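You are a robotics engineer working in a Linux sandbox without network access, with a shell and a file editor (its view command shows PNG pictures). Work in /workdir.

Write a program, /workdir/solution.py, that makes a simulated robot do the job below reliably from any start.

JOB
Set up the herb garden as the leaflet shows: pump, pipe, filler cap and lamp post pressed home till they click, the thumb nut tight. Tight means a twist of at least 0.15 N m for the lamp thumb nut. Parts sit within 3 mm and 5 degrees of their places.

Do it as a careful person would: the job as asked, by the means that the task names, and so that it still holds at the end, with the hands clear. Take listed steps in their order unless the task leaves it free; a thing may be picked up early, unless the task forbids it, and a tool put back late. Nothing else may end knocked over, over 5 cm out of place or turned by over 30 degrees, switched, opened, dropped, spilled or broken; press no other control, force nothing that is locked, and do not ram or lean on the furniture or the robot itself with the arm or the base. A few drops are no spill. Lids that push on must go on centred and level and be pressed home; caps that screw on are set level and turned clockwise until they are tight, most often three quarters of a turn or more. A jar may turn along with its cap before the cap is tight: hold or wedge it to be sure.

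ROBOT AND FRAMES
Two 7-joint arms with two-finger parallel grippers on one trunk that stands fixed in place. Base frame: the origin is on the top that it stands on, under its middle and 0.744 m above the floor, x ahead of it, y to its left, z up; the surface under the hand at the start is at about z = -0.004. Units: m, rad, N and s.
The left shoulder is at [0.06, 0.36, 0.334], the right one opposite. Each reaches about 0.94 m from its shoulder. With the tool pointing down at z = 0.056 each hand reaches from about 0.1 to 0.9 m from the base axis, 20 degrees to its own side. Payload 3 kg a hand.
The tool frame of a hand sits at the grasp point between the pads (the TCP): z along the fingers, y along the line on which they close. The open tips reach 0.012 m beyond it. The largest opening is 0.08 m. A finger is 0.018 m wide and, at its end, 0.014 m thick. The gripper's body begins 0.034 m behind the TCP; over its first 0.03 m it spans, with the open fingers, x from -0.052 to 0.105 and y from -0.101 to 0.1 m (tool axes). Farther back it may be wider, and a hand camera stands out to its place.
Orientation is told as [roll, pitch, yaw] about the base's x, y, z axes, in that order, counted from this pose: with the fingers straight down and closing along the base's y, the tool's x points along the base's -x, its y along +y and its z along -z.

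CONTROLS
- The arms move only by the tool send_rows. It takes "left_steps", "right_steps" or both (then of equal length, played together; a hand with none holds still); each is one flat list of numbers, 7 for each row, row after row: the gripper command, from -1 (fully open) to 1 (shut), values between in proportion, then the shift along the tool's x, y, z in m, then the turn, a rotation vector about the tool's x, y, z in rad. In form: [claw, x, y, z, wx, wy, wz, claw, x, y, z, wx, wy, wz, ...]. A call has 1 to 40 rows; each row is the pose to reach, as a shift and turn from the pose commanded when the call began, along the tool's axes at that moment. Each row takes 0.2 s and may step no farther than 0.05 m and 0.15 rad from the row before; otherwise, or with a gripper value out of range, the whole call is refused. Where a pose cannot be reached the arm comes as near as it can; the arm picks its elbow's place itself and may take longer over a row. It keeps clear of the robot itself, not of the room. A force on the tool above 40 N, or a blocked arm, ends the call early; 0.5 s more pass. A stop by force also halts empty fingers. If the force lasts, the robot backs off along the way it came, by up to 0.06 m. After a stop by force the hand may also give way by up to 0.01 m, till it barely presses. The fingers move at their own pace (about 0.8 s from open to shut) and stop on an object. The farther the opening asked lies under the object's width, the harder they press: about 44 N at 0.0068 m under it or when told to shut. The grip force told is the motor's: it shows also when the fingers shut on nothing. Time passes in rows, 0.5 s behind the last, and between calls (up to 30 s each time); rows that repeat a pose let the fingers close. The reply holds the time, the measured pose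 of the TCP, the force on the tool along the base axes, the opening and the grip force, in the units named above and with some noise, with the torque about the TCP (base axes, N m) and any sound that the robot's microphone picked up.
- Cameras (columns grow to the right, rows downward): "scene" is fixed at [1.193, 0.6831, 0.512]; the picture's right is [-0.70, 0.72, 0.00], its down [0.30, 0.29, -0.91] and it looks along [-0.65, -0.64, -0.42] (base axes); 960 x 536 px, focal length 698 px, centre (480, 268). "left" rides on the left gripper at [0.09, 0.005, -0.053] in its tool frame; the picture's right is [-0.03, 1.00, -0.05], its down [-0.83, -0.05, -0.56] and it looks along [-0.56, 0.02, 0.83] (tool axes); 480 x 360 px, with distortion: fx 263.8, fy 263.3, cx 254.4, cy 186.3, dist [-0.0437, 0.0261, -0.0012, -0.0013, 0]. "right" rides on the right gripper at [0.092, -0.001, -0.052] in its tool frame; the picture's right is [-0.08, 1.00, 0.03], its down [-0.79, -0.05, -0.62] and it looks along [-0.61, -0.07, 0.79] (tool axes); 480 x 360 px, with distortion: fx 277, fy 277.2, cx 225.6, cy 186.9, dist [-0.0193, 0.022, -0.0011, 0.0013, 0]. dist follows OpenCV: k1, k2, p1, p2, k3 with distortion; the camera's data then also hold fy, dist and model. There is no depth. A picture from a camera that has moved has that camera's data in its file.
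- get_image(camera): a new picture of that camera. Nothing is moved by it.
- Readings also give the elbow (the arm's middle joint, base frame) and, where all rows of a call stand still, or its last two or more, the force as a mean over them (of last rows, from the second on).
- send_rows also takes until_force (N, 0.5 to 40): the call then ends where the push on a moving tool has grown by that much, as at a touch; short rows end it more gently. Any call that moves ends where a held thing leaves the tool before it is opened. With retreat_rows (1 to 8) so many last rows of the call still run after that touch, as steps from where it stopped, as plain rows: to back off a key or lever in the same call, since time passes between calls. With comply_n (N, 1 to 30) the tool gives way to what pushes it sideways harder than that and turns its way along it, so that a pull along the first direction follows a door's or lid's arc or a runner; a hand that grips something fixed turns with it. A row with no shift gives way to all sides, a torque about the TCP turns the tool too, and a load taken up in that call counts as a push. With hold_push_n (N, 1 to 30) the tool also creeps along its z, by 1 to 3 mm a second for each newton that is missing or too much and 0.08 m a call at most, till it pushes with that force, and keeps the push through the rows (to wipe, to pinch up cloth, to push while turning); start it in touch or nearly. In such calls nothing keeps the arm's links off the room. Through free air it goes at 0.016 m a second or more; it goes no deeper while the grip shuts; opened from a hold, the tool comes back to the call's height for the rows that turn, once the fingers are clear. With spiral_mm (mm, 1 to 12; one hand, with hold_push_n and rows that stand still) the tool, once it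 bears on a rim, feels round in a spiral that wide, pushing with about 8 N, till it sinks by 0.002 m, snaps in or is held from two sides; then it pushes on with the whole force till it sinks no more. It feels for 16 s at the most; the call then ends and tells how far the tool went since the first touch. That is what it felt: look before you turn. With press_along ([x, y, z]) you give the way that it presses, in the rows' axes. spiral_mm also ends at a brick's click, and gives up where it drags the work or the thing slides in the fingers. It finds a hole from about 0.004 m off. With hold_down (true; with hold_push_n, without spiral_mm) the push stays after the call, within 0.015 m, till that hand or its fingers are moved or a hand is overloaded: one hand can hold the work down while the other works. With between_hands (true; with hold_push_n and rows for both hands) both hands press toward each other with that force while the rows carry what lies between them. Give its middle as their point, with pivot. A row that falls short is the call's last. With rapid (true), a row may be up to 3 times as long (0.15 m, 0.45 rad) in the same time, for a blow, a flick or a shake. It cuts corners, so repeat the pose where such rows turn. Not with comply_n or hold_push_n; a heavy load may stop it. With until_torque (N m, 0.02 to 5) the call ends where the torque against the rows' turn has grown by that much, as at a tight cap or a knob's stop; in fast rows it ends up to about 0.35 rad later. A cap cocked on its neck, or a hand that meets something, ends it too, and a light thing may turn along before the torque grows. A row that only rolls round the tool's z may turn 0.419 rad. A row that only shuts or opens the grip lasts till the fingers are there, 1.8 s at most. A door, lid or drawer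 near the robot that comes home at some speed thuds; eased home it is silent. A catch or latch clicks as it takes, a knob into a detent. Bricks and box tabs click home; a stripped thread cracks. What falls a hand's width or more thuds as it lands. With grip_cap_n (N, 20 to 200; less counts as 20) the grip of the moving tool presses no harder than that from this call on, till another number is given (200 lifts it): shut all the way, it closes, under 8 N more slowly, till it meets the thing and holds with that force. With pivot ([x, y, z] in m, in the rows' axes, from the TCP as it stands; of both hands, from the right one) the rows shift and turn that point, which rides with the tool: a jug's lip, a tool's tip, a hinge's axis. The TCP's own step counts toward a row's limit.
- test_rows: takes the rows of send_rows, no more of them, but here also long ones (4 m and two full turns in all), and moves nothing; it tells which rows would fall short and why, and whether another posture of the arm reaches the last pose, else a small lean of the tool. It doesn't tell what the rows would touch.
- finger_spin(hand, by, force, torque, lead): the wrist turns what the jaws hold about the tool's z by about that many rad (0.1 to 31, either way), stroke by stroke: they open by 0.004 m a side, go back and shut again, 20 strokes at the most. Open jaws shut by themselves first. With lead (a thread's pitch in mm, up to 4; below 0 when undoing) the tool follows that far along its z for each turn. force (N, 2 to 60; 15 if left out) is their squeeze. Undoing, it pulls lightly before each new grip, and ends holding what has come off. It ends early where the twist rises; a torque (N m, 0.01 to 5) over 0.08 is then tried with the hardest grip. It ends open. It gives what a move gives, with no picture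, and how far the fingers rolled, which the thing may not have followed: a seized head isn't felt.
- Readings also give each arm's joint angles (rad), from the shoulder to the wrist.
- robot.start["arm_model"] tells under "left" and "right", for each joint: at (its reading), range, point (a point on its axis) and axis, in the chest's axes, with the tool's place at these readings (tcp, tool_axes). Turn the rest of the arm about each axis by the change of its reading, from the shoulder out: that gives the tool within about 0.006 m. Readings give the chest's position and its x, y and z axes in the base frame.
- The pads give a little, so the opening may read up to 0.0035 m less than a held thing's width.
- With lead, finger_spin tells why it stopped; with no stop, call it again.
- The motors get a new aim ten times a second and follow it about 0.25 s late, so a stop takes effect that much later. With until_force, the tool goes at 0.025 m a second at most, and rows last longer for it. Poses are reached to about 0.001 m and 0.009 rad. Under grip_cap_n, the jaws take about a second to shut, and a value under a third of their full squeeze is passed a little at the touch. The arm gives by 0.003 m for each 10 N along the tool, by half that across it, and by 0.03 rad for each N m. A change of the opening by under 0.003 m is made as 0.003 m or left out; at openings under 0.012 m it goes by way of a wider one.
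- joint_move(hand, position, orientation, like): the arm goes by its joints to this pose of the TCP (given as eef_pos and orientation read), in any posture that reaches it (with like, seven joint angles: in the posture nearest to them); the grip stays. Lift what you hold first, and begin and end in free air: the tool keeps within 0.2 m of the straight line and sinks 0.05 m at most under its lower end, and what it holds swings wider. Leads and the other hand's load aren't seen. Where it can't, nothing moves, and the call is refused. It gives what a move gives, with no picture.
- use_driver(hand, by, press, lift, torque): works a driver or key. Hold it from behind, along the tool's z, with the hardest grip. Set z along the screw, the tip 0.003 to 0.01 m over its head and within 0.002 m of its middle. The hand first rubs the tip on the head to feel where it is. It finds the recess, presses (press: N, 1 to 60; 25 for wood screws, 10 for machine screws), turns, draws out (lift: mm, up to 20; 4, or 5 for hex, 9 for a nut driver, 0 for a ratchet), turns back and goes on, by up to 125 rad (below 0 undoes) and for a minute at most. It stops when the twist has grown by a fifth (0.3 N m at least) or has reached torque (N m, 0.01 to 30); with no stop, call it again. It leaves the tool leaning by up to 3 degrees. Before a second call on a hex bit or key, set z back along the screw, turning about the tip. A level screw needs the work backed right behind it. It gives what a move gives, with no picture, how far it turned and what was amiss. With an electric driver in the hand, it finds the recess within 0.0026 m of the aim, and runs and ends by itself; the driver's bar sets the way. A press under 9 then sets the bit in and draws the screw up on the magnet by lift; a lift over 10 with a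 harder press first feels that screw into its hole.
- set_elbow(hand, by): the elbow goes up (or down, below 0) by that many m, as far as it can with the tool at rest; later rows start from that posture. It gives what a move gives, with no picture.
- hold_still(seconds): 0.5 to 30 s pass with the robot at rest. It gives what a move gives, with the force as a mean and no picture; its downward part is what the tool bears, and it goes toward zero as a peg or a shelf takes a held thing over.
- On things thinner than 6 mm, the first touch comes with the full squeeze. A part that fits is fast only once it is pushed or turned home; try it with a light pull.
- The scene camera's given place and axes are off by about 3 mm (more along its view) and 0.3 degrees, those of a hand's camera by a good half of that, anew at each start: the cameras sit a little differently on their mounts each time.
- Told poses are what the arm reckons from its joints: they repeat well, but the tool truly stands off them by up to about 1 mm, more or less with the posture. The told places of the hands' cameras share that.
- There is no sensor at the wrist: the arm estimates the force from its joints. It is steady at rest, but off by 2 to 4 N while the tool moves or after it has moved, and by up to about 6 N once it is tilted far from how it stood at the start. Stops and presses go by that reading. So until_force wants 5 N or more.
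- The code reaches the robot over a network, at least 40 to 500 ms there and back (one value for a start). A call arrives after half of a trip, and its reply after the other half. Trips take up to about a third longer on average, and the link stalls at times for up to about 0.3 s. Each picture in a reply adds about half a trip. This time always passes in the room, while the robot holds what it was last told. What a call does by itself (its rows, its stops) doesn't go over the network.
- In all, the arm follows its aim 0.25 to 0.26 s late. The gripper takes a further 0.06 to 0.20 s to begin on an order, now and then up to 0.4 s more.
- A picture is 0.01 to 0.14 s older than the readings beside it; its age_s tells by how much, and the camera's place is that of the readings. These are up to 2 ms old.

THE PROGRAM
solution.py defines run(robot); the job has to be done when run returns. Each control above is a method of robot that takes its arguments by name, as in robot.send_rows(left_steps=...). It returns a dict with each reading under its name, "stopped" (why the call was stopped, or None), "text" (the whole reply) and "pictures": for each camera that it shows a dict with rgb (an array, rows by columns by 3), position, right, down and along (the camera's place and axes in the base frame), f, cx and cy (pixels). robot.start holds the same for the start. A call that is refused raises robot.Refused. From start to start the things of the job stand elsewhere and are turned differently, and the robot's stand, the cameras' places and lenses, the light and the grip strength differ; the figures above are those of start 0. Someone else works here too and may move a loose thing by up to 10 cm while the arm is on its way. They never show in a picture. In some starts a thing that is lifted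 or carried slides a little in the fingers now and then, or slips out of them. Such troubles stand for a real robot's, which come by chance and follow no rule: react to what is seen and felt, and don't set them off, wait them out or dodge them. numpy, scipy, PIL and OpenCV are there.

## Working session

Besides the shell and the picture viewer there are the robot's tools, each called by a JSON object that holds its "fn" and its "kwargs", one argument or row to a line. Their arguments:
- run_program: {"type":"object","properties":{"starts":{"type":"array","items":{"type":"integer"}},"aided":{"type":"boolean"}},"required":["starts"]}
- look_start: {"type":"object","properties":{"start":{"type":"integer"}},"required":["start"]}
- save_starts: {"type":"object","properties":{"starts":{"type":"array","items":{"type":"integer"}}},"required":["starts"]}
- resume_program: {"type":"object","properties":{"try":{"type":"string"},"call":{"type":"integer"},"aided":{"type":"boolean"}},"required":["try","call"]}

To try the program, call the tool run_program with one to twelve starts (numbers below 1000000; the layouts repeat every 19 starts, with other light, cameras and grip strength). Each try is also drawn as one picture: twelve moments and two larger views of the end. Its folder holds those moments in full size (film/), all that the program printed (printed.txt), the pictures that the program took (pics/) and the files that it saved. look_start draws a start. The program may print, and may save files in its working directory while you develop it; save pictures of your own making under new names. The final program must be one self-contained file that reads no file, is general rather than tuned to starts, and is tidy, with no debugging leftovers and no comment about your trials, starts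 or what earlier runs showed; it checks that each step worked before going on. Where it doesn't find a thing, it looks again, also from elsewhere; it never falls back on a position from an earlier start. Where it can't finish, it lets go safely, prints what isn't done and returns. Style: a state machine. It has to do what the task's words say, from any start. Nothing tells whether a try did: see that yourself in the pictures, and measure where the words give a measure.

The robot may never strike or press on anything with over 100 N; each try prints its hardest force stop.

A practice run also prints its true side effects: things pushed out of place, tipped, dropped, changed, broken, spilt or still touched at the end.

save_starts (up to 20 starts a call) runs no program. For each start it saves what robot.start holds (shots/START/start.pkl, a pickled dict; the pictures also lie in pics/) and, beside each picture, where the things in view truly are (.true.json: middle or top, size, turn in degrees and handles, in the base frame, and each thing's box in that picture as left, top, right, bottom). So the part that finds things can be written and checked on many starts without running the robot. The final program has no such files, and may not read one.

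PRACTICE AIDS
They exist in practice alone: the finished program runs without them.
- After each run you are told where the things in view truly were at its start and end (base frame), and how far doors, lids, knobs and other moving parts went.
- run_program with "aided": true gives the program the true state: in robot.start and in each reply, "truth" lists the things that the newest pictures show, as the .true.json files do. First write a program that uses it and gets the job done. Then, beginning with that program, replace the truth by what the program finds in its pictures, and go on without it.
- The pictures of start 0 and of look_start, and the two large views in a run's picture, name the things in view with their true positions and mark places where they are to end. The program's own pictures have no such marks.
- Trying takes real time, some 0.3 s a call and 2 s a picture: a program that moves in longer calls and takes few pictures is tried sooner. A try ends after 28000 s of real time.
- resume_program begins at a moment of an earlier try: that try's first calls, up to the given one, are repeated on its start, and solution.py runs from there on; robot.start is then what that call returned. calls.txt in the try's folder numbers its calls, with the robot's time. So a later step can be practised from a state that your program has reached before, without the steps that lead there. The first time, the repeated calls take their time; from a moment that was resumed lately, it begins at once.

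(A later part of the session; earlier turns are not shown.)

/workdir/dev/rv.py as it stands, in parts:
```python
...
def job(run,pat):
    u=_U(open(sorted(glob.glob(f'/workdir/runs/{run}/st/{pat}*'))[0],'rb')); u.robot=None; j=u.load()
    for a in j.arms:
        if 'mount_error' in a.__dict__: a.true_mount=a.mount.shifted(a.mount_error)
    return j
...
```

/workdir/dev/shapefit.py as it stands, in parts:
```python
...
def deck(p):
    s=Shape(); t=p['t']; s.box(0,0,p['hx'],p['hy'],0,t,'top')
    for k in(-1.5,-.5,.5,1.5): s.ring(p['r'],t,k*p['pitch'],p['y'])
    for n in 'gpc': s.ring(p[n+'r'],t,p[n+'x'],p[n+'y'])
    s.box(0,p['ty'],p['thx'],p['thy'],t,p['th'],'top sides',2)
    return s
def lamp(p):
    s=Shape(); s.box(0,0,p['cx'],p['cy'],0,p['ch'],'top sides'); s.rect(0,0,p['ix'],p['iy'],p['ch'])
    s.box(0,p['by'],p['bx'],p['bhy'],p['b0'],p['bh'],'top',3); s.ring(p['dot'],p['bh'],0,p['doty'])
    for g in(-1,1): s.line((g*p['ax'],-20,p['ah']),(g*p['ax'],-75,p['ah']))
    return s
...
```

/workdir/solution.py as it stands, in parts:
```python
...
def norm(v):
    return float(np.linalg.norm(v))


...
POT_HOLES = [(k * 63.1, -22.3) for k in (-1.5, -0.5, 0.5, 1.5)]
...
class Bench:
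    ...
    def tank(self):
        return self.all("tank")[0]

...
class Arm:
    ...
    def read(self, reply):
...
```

View /workdir/tmp/m.png

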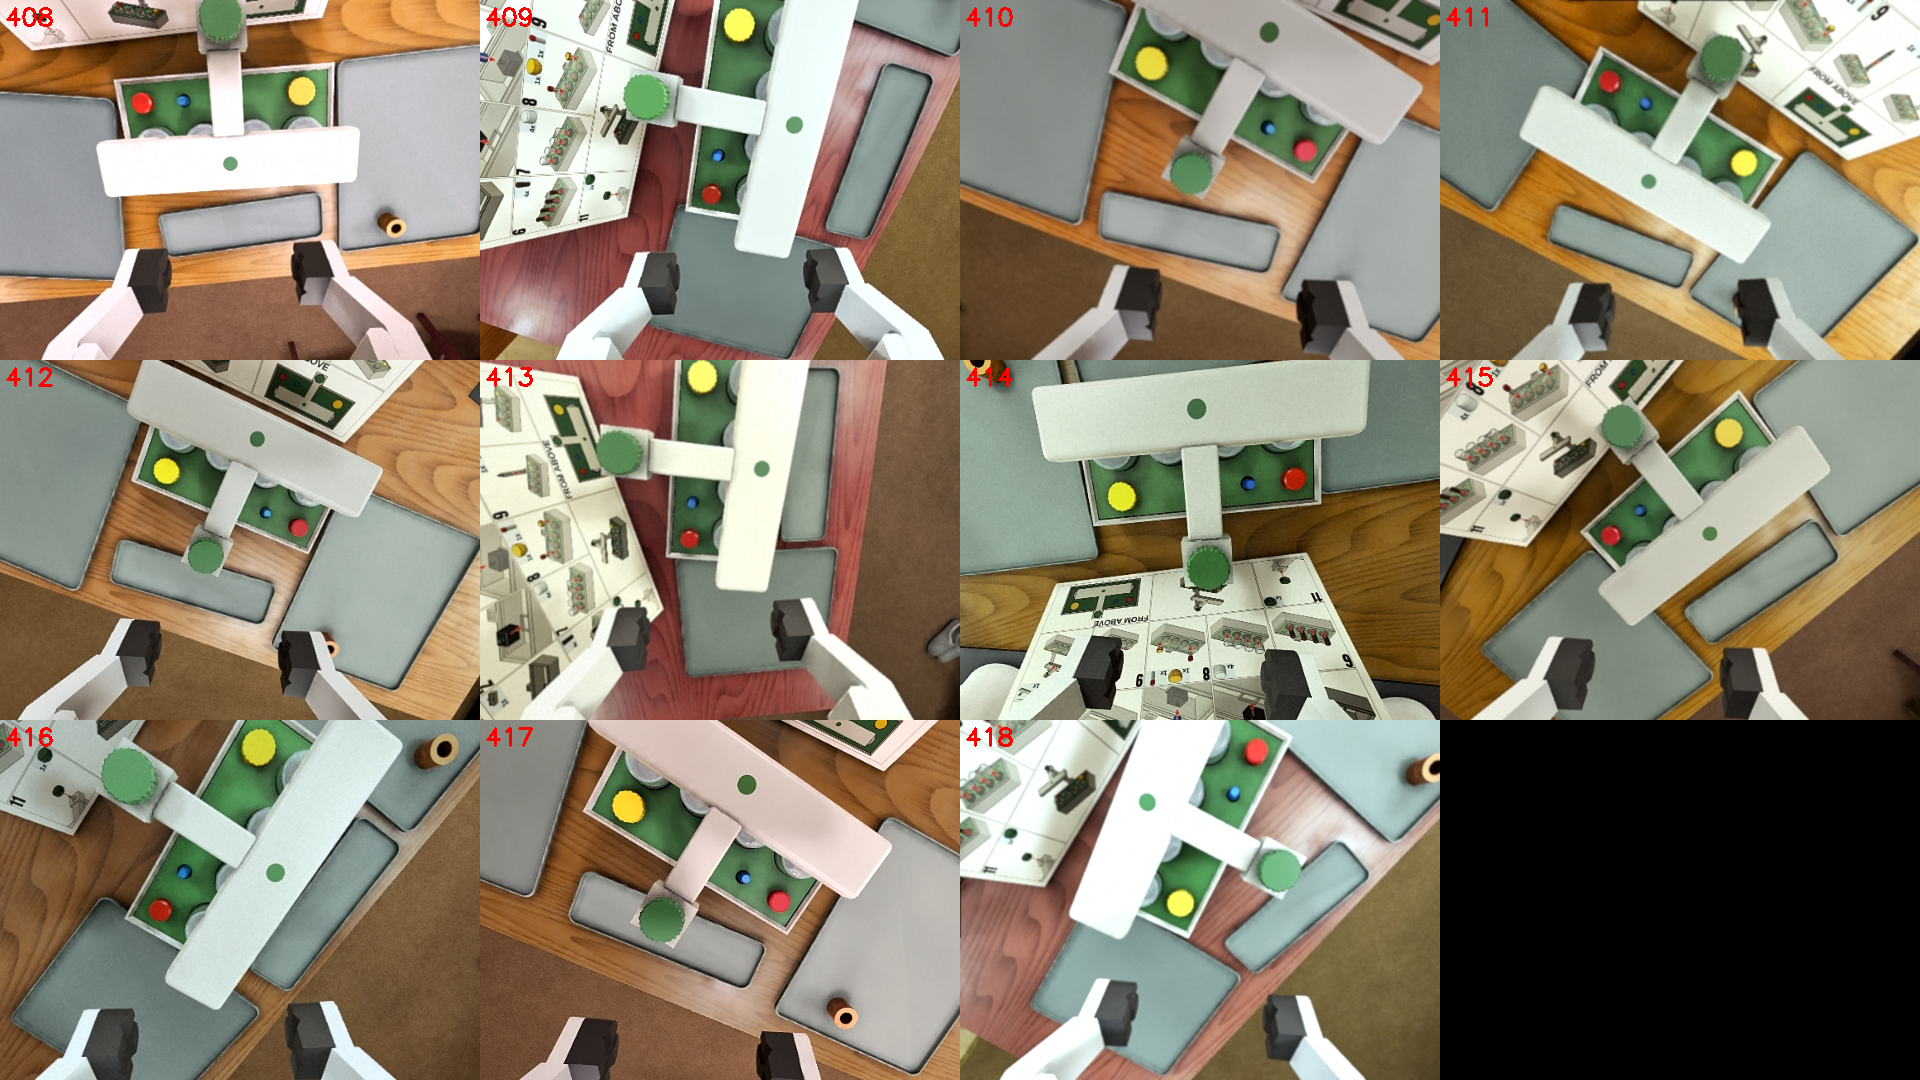

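```bash
cd /workdir; cat > tmp/meas.py <<'E'
exec(open('/workdir/dev/rv.py').read())
# start: tank(+yaw) | deck(+yaw) | pots | plugs | domes | gauge | lamp(+yaw), mm
D='''400 442 -21 39 84|459 -22 86 84|472 -124 63 479 -57 63 486 8 63 492 75 63|486 8 72 472 -124 72 479 -57 72 492 75 72|472 -123 100 492 76 100 479 -57 100 486 8 100|413 -130 58|432 -21 231 83
401 491 -118 32 87|505 -119 74 87|528 -90 53 523 -210 53 525 -150 53 531 -31 53|525 -150 62 531 -31 62 528 -90 62 523 -210 62|524 -150 87 531 -31 87 528 -91 87 523 -209 87|470 -218 48|481 -119 205 86
402 383 -24 34 100|398 -22 78 100|414 12 56 424 -49 56 435 -109 56 404 73 56|404 73 65 435 -108 65 424 -49 65 414 12 65|404 72 91 434 -108 91 424 -49 91 414 11 91|384 -130 51|373 -26 213 99
403 392 -19 32 74|406 -24 73 74|434 -1 52 401 -113 52 451 55 52 418 -57 52|401 -113 61 417 -57 61 434 0 61 451 55 61|433 -1 85 401 -113 85 418 -56 85 451 55 85|349 -110 48|383 -17 201 73
404 414 -8 33 125|426 0 77 125|499 -62 55 427 38 55 463 -12 55 391 90 55|463 -12 64 391 90 64 426 38 64 499 -62 64|462 -13 91 498 -63 91 391 89 91 426 38 91|461 -105 50|406 -14 214 125
405 385 -34 28 85|399 -36 69 85|427 51 49 417 -67 49 422 -8 49 412 -126 49|427 51 57 412 -126 57 422 -8 57 417 -67 57|417 -67 82 422 -9 82 426 50 82 412 -126 82|360 -133 44|376 -34 199 84
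406 548 -106 28 -96|534 -105 69 -96|517 -73 49 510 -131 49 523 -15 49 504 -190 49|504 -190 57 510 -132 57 517 -73 57 523 -15 58|523 -15 82 503 -190 82 509 -131 82 517 -73 82|575 -9 44|557 -106 198 -97
407 469 -134 31 89|483 -134 75 89|503 -165 53 506 -102 53 503 -226 53 505 -42 53|503 -165 62 503 -226 62 506 -102 62 505 -42 62|505 -102 88 504 -226 88 504 -165 88 506 -42 88|450 -238 48|459 -135 210 88
408 465 -22 38 93|480 -21 81 93|507 -112 60 502 -51 60 500 10 60 497 72 60|500 10 68 502 -51 68 506 -112 68 497 72 68|506 -112 94 502 -51 94 499 10 94 497 71 94|453 -127 55|456 -23 217 92
409 435 -45 40 109|450 -40 86 109|441 62 63 505 -127 63 483 -65 63 463 -2 63|441 62 72 483 -64 72 463 -2 72 504 -127 72|483 -64 100 505 -127 100 462 -2 100 441 62 100|454 -157 58|425 -49 231 108
410 482 -21 38 -86|468 -22 81 -86|445 7 60 448 -55 60 440 68 60 452 -116 60|445 7 68 440 68 69 448 -55 69 452 -116 68|453 -117 94 449 -55 94 445 7 94 440 67 94|493 83 55|492 -19 216 -87
411 445 -133 34 88|461 -135 79 88|485 -103 57 488 -39 57 484 -167 57 480 -232 57|484 -167 66 479 -232 66 488 -38 66 485 -103 66|487 -39 93 483 -167 93 484 -103 93 479 -232 93|424 -242 52|435 -134 220 87
412 490 35 38 -78|476 32 81 -78|437 118 60 449 58 60 474 -62 60 461 -2 60|436 117 69 474 -62 69 449 58 69 461 -3 69|462 -2 95 436 118 95 449 58 95 474 -62 95|486 140 55|499 38 217 -80
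413 504 -56 39 83|520 -58 85 83|547 -28 62 532 -158 62 555 38 62 539 -93 62|539 -93 71 532 -158 71 555 38 71 547 -28 71|532 -158 99 548 -28 99 540 -93 99 555 37 99|474 -164 57|493 -55 229 83
414 488 14 39 99|504 17 85 99|544 -78 62 533 -11 62 522 54 62 513 118 62|522 54 72 513 118 72 533 -11 72 544 -77 72|522 54 100 512 119 100 534 -12 100 545 -78 100|489 -99 57|478 12 231 98
415 410 -20 30 74|424 -25 73 74|438 -60 52 420 -118 52 470 56 52 452 -1 52|420 -118 60 438 -60 60 452 -1 60 470 56 60|420 -118 86 470 56 86 453 -1 86 439 -60 86|366 -115 47|401 -18 206 73
416 474 -3 40 87|490 -4 87 87|509 -106 64 516 28 64 513 -39 64 520 95 64|513 -39 73 509 -105 73 520 95 73 516 28 73|514 -39 101 509 -106 101 519 95 101 516 28 101|450 -116 58|463 -3 235 87
417 551 -21 37 -86|536 -23 81 -86|516 -56 60 513 7 60 521 -118 60 508 70 60|516 -56 68 513 7 68 521 -118 68 508 70 68|515 -57 95 509 70 95 521 -119 95 512 8 95|563 85 54|560 -20 220 -87
418 446 39 38 -81|431 36 85 -81|403 65 62 423 -66 62 413 0 62 393 130 62|403 65 71 414 0 71 394 130 71 423 -66 71|414 0 99 423 -66 99 403 64 99 393 129 99|448 152 56|456 41 230 -82'''
ref={}
for f in sorted(glob.glob('/workdir/runs/0[45]*/st/003?_choose_pump.pkl')):
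    r=f.split('/')[3]; b=job(r,os.path.basename(f)).bench; ref[int(r.split('start')[1].split('_')[0])%19]=b.size,b.tank.pose.R
H=POT_HOLES; N={'deck':[(0,0,84.8)],'pot':[(*h,62.3) for h in H],'plug':[(*h,71.3) for h in H],'dome':[(*h,98) for h in H],'gauge':[(-106.9,32.6,57.3)],'lamp':[(0,25.1,223.2)]}
for l in D.split('\n'):
    G=[np.array(g.split(),float) for g in l.split('|')]; n=int(G[0][0]); s,R=ref[n%19]; o=G[0][1:4]-R@(0,15.2*s,40.1*s)
    print(n,*[f"{k} {max(min(norm((c-o)@R-np.array(p)*s) for p in P) for c in g[:len(g)//3*3].reshape(-1,3)):.1f}" for (k,P),g in zip(N.items(),G[1:])],'| yaw deck',G[1][3]-G[0][4],'lamp',G[6][3]-G[0][4])
E
dev/py tmp/meas.py; md5sum solution.py runs/055_start418/solution.py runs/054_start400/solution.py
```

```text
400 deck 1.4 pot 2.0 plug 1.9 dome 2.6 gauge 1.6 lamp 1.2 | yaw deck 0.0 lamp -1.0
401 deck 0.5 pot 1.3 plug 1.4 dome 1.3 gauge 0.3 lamp 1.6 | yaw deck 0.0 lamp -1.0
402 deck 0.7 pot 0.9 plug 1.2 dome 1.6 gauge 0.3 lamp 0.6 | yaw deck 0.0 lamp -1.0
403 deck 1.2 pot 1.3 plug 1.2 dome 1.3 gauge 0.5 lamp 0.9 | yaw deck 0.0 lamp -1.0
404 deck 0.8 pot 1.5 plug 1.5 dome 1.3 gauge 0.6 lamp 0.4 | yaw deck 0.0 lamp 0.0
405 deck 1.2 pot 1.3 plug 1.3 dome 1.7 gauge 1.0 lamp 0.8 | yaw deck 0.0 lamp -1.0
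406 deck 0.8 pot 0.9 plug 1.1 dome 1.1 gauge 0.4 lamp 1.1 | yaw deck 0.0 lamp -1.0
407 deck 0.9 pot 2.3 plug 2.3 dome 1.9 gauge 0.9 lamp 1.2 | yaw deck 0.0 lamp -1.0
408 deck 0.7 pot 1.1 plug 1.1 dome 1.2 gauge 0.3 lamp 1.0 | yaw deck 0.0 lamp -1.0
409 deck 0.7 pot 1.7 plug 1.6 dome 1.7 gauge 0.9 lamp 0.8 | yaw deck 0.0 lamp -1.0
410 deck 0.7 pot 1.6 plug 1.5 dome 1.9 gauge 2.0 lamp 1.5 | yaw deck 0.0 lamp -1.0
411 deck 1.6 pot 2.1 plug 2.1 dome 1.4 gauge 1.3 lamp 1.4 | yaw deck 0.0 lamp -1.0
412 deck 0.7 pot 1.6 plug 1.7 dome 1.8 gauge 0.3 lamp 1.6 | yaw deck 0.0 lamp -2.0
413 deck 0.6 pot 1.1 plug 1.2 dome 1.4 gauge 1.2 lamp 0.9 | yaw deck 0.0 lamp 0.0
414 deck 1.1 pot 1.8 plug 1.8 dome 2.6 gauge 1.6 lamp 0.5 | yaw deck 0.0 lamp -1.0
415 deck 1.0 pot 2.2 plug 2.1 dome 3.0 gauge 1.2 lamp 0.8 | yaw deck 0.0 lamp -1.0
416 deck 0.7 pot 1.8 plug 1.8 dome 1.9 gauge 0.4 lamp 0.7 | yaw deck 0.0 lamp 0.0
417 deck 1.2 pot 1.8 plug 1.6 dome 2.4 gauge 1.9 lamp 1.1 | yaw deck 0.0 lamp -1.0
418 deck 1.0 pot 1.7 plug 2.3 dome 2.4 gauge 1.1 lamp 0.5 | yaw deck 0.0 lamp -1.0
454e2a3ba5ebc940f67b752ce59f7efa  solution.py
454e2a3ba5ebc940f67b752ce59f7efa  runs/055_start418/solution.py
454e2a3ba5ebc940f67b752ce59f7efa  runs/054_start400/solution.py
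```

View /workdir/runs/055_start413/film.png

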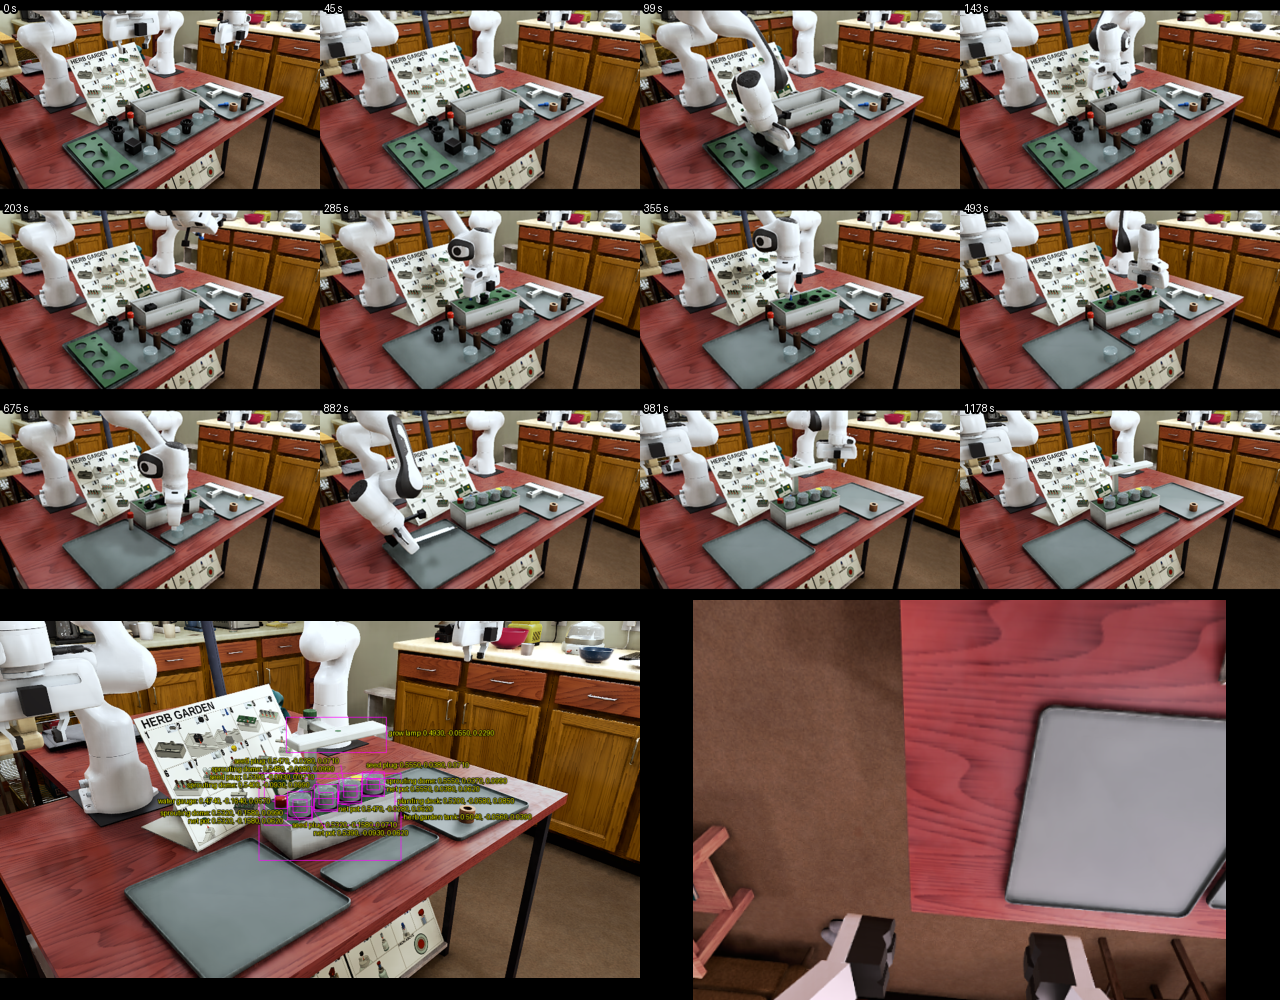

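```bash
cd /workdir; cat > tmp/v8.py <<'E'
import glob,os,cv2,numpy as np
ims=[]
for r,offs in (('054_start403',(-2,-1,8,9)),('054_start405',(-1,0,3,8)),('055_start413',(-2,-1,10,11))):
    C=[l.split() for l in open(f'/workdir/runs/{r}/calls.txt') if l[0].isdigit()]
    looks=[int(c[0]) for c in C if c[3]=='get_image']
    fs=[f for f in sorted(glob.glob(f'/workdir/runs/{r}/pics/*.png'),key=lambda f:int(os.path.basename(f).split('_')[0])) if 'scene' not in f][-len(looks):]
    jm=[int(c[0]) for c in C if c[3]=='joint_move']; k=sum(n<jm[0] for n in looks); print(r,jm[:6],C[jm[0]-1])
    row=[]
    for o in offs:
        im=cv2.imread(fs[k+o]); cv2.putText(im,f'{r[-3:]} call {looks[k+o]}',(5,22),0,.7,(0,0,255),2); row.append(im)
    ims.append(np.hstack(row))
cv2.imwrite('/workdir/tmp/m.png',np.vstack(ims))
E
dev/py tmp/v8.py
```

```text
054_start403 [159, 161, 181, 577, 579] ['159', '278.9', 's', 'joint_move']
054_start405 [453, 456, 574, 576, 578] ['453', '737.0', 's', 'joint_move']
055_start413 [312, 314, 342, 344, 630, 632] ['312', '521.4', 's', 'joint_move']
```

View /workdir/tmp/m.png

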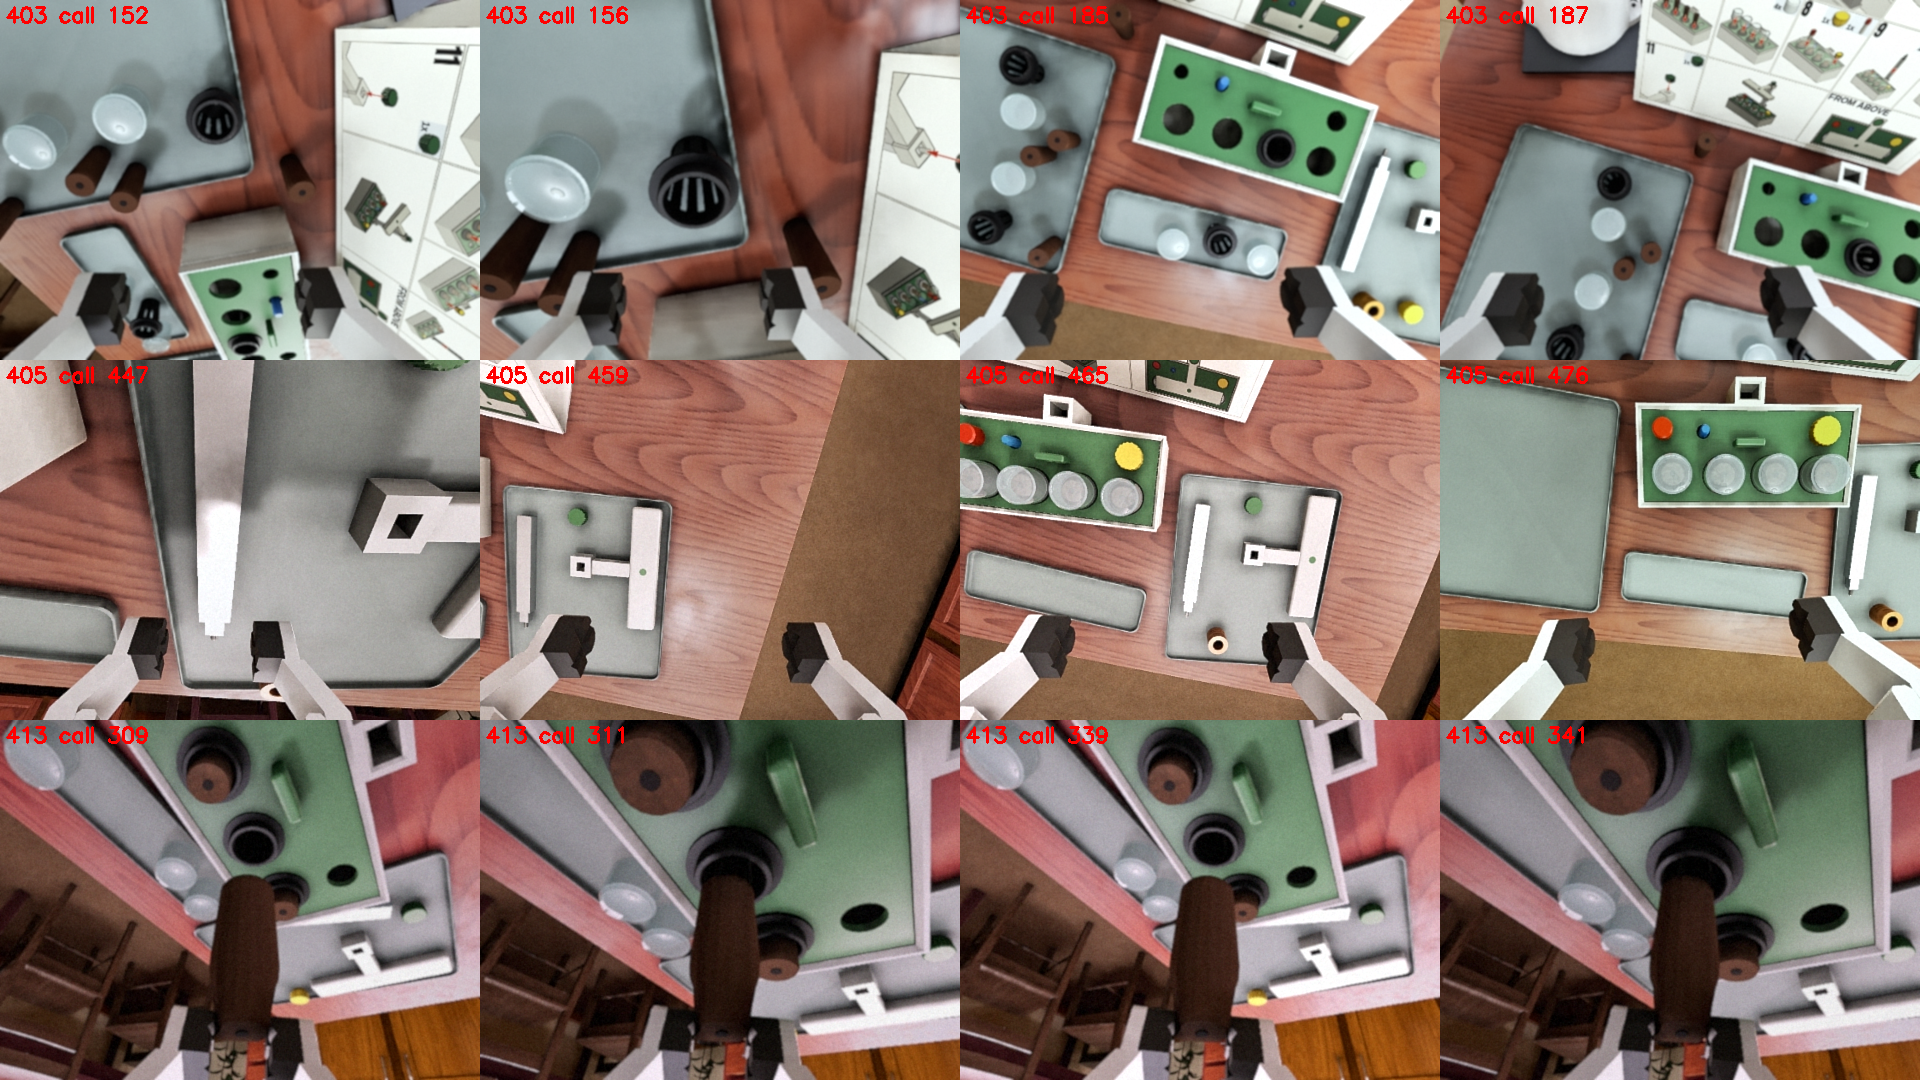

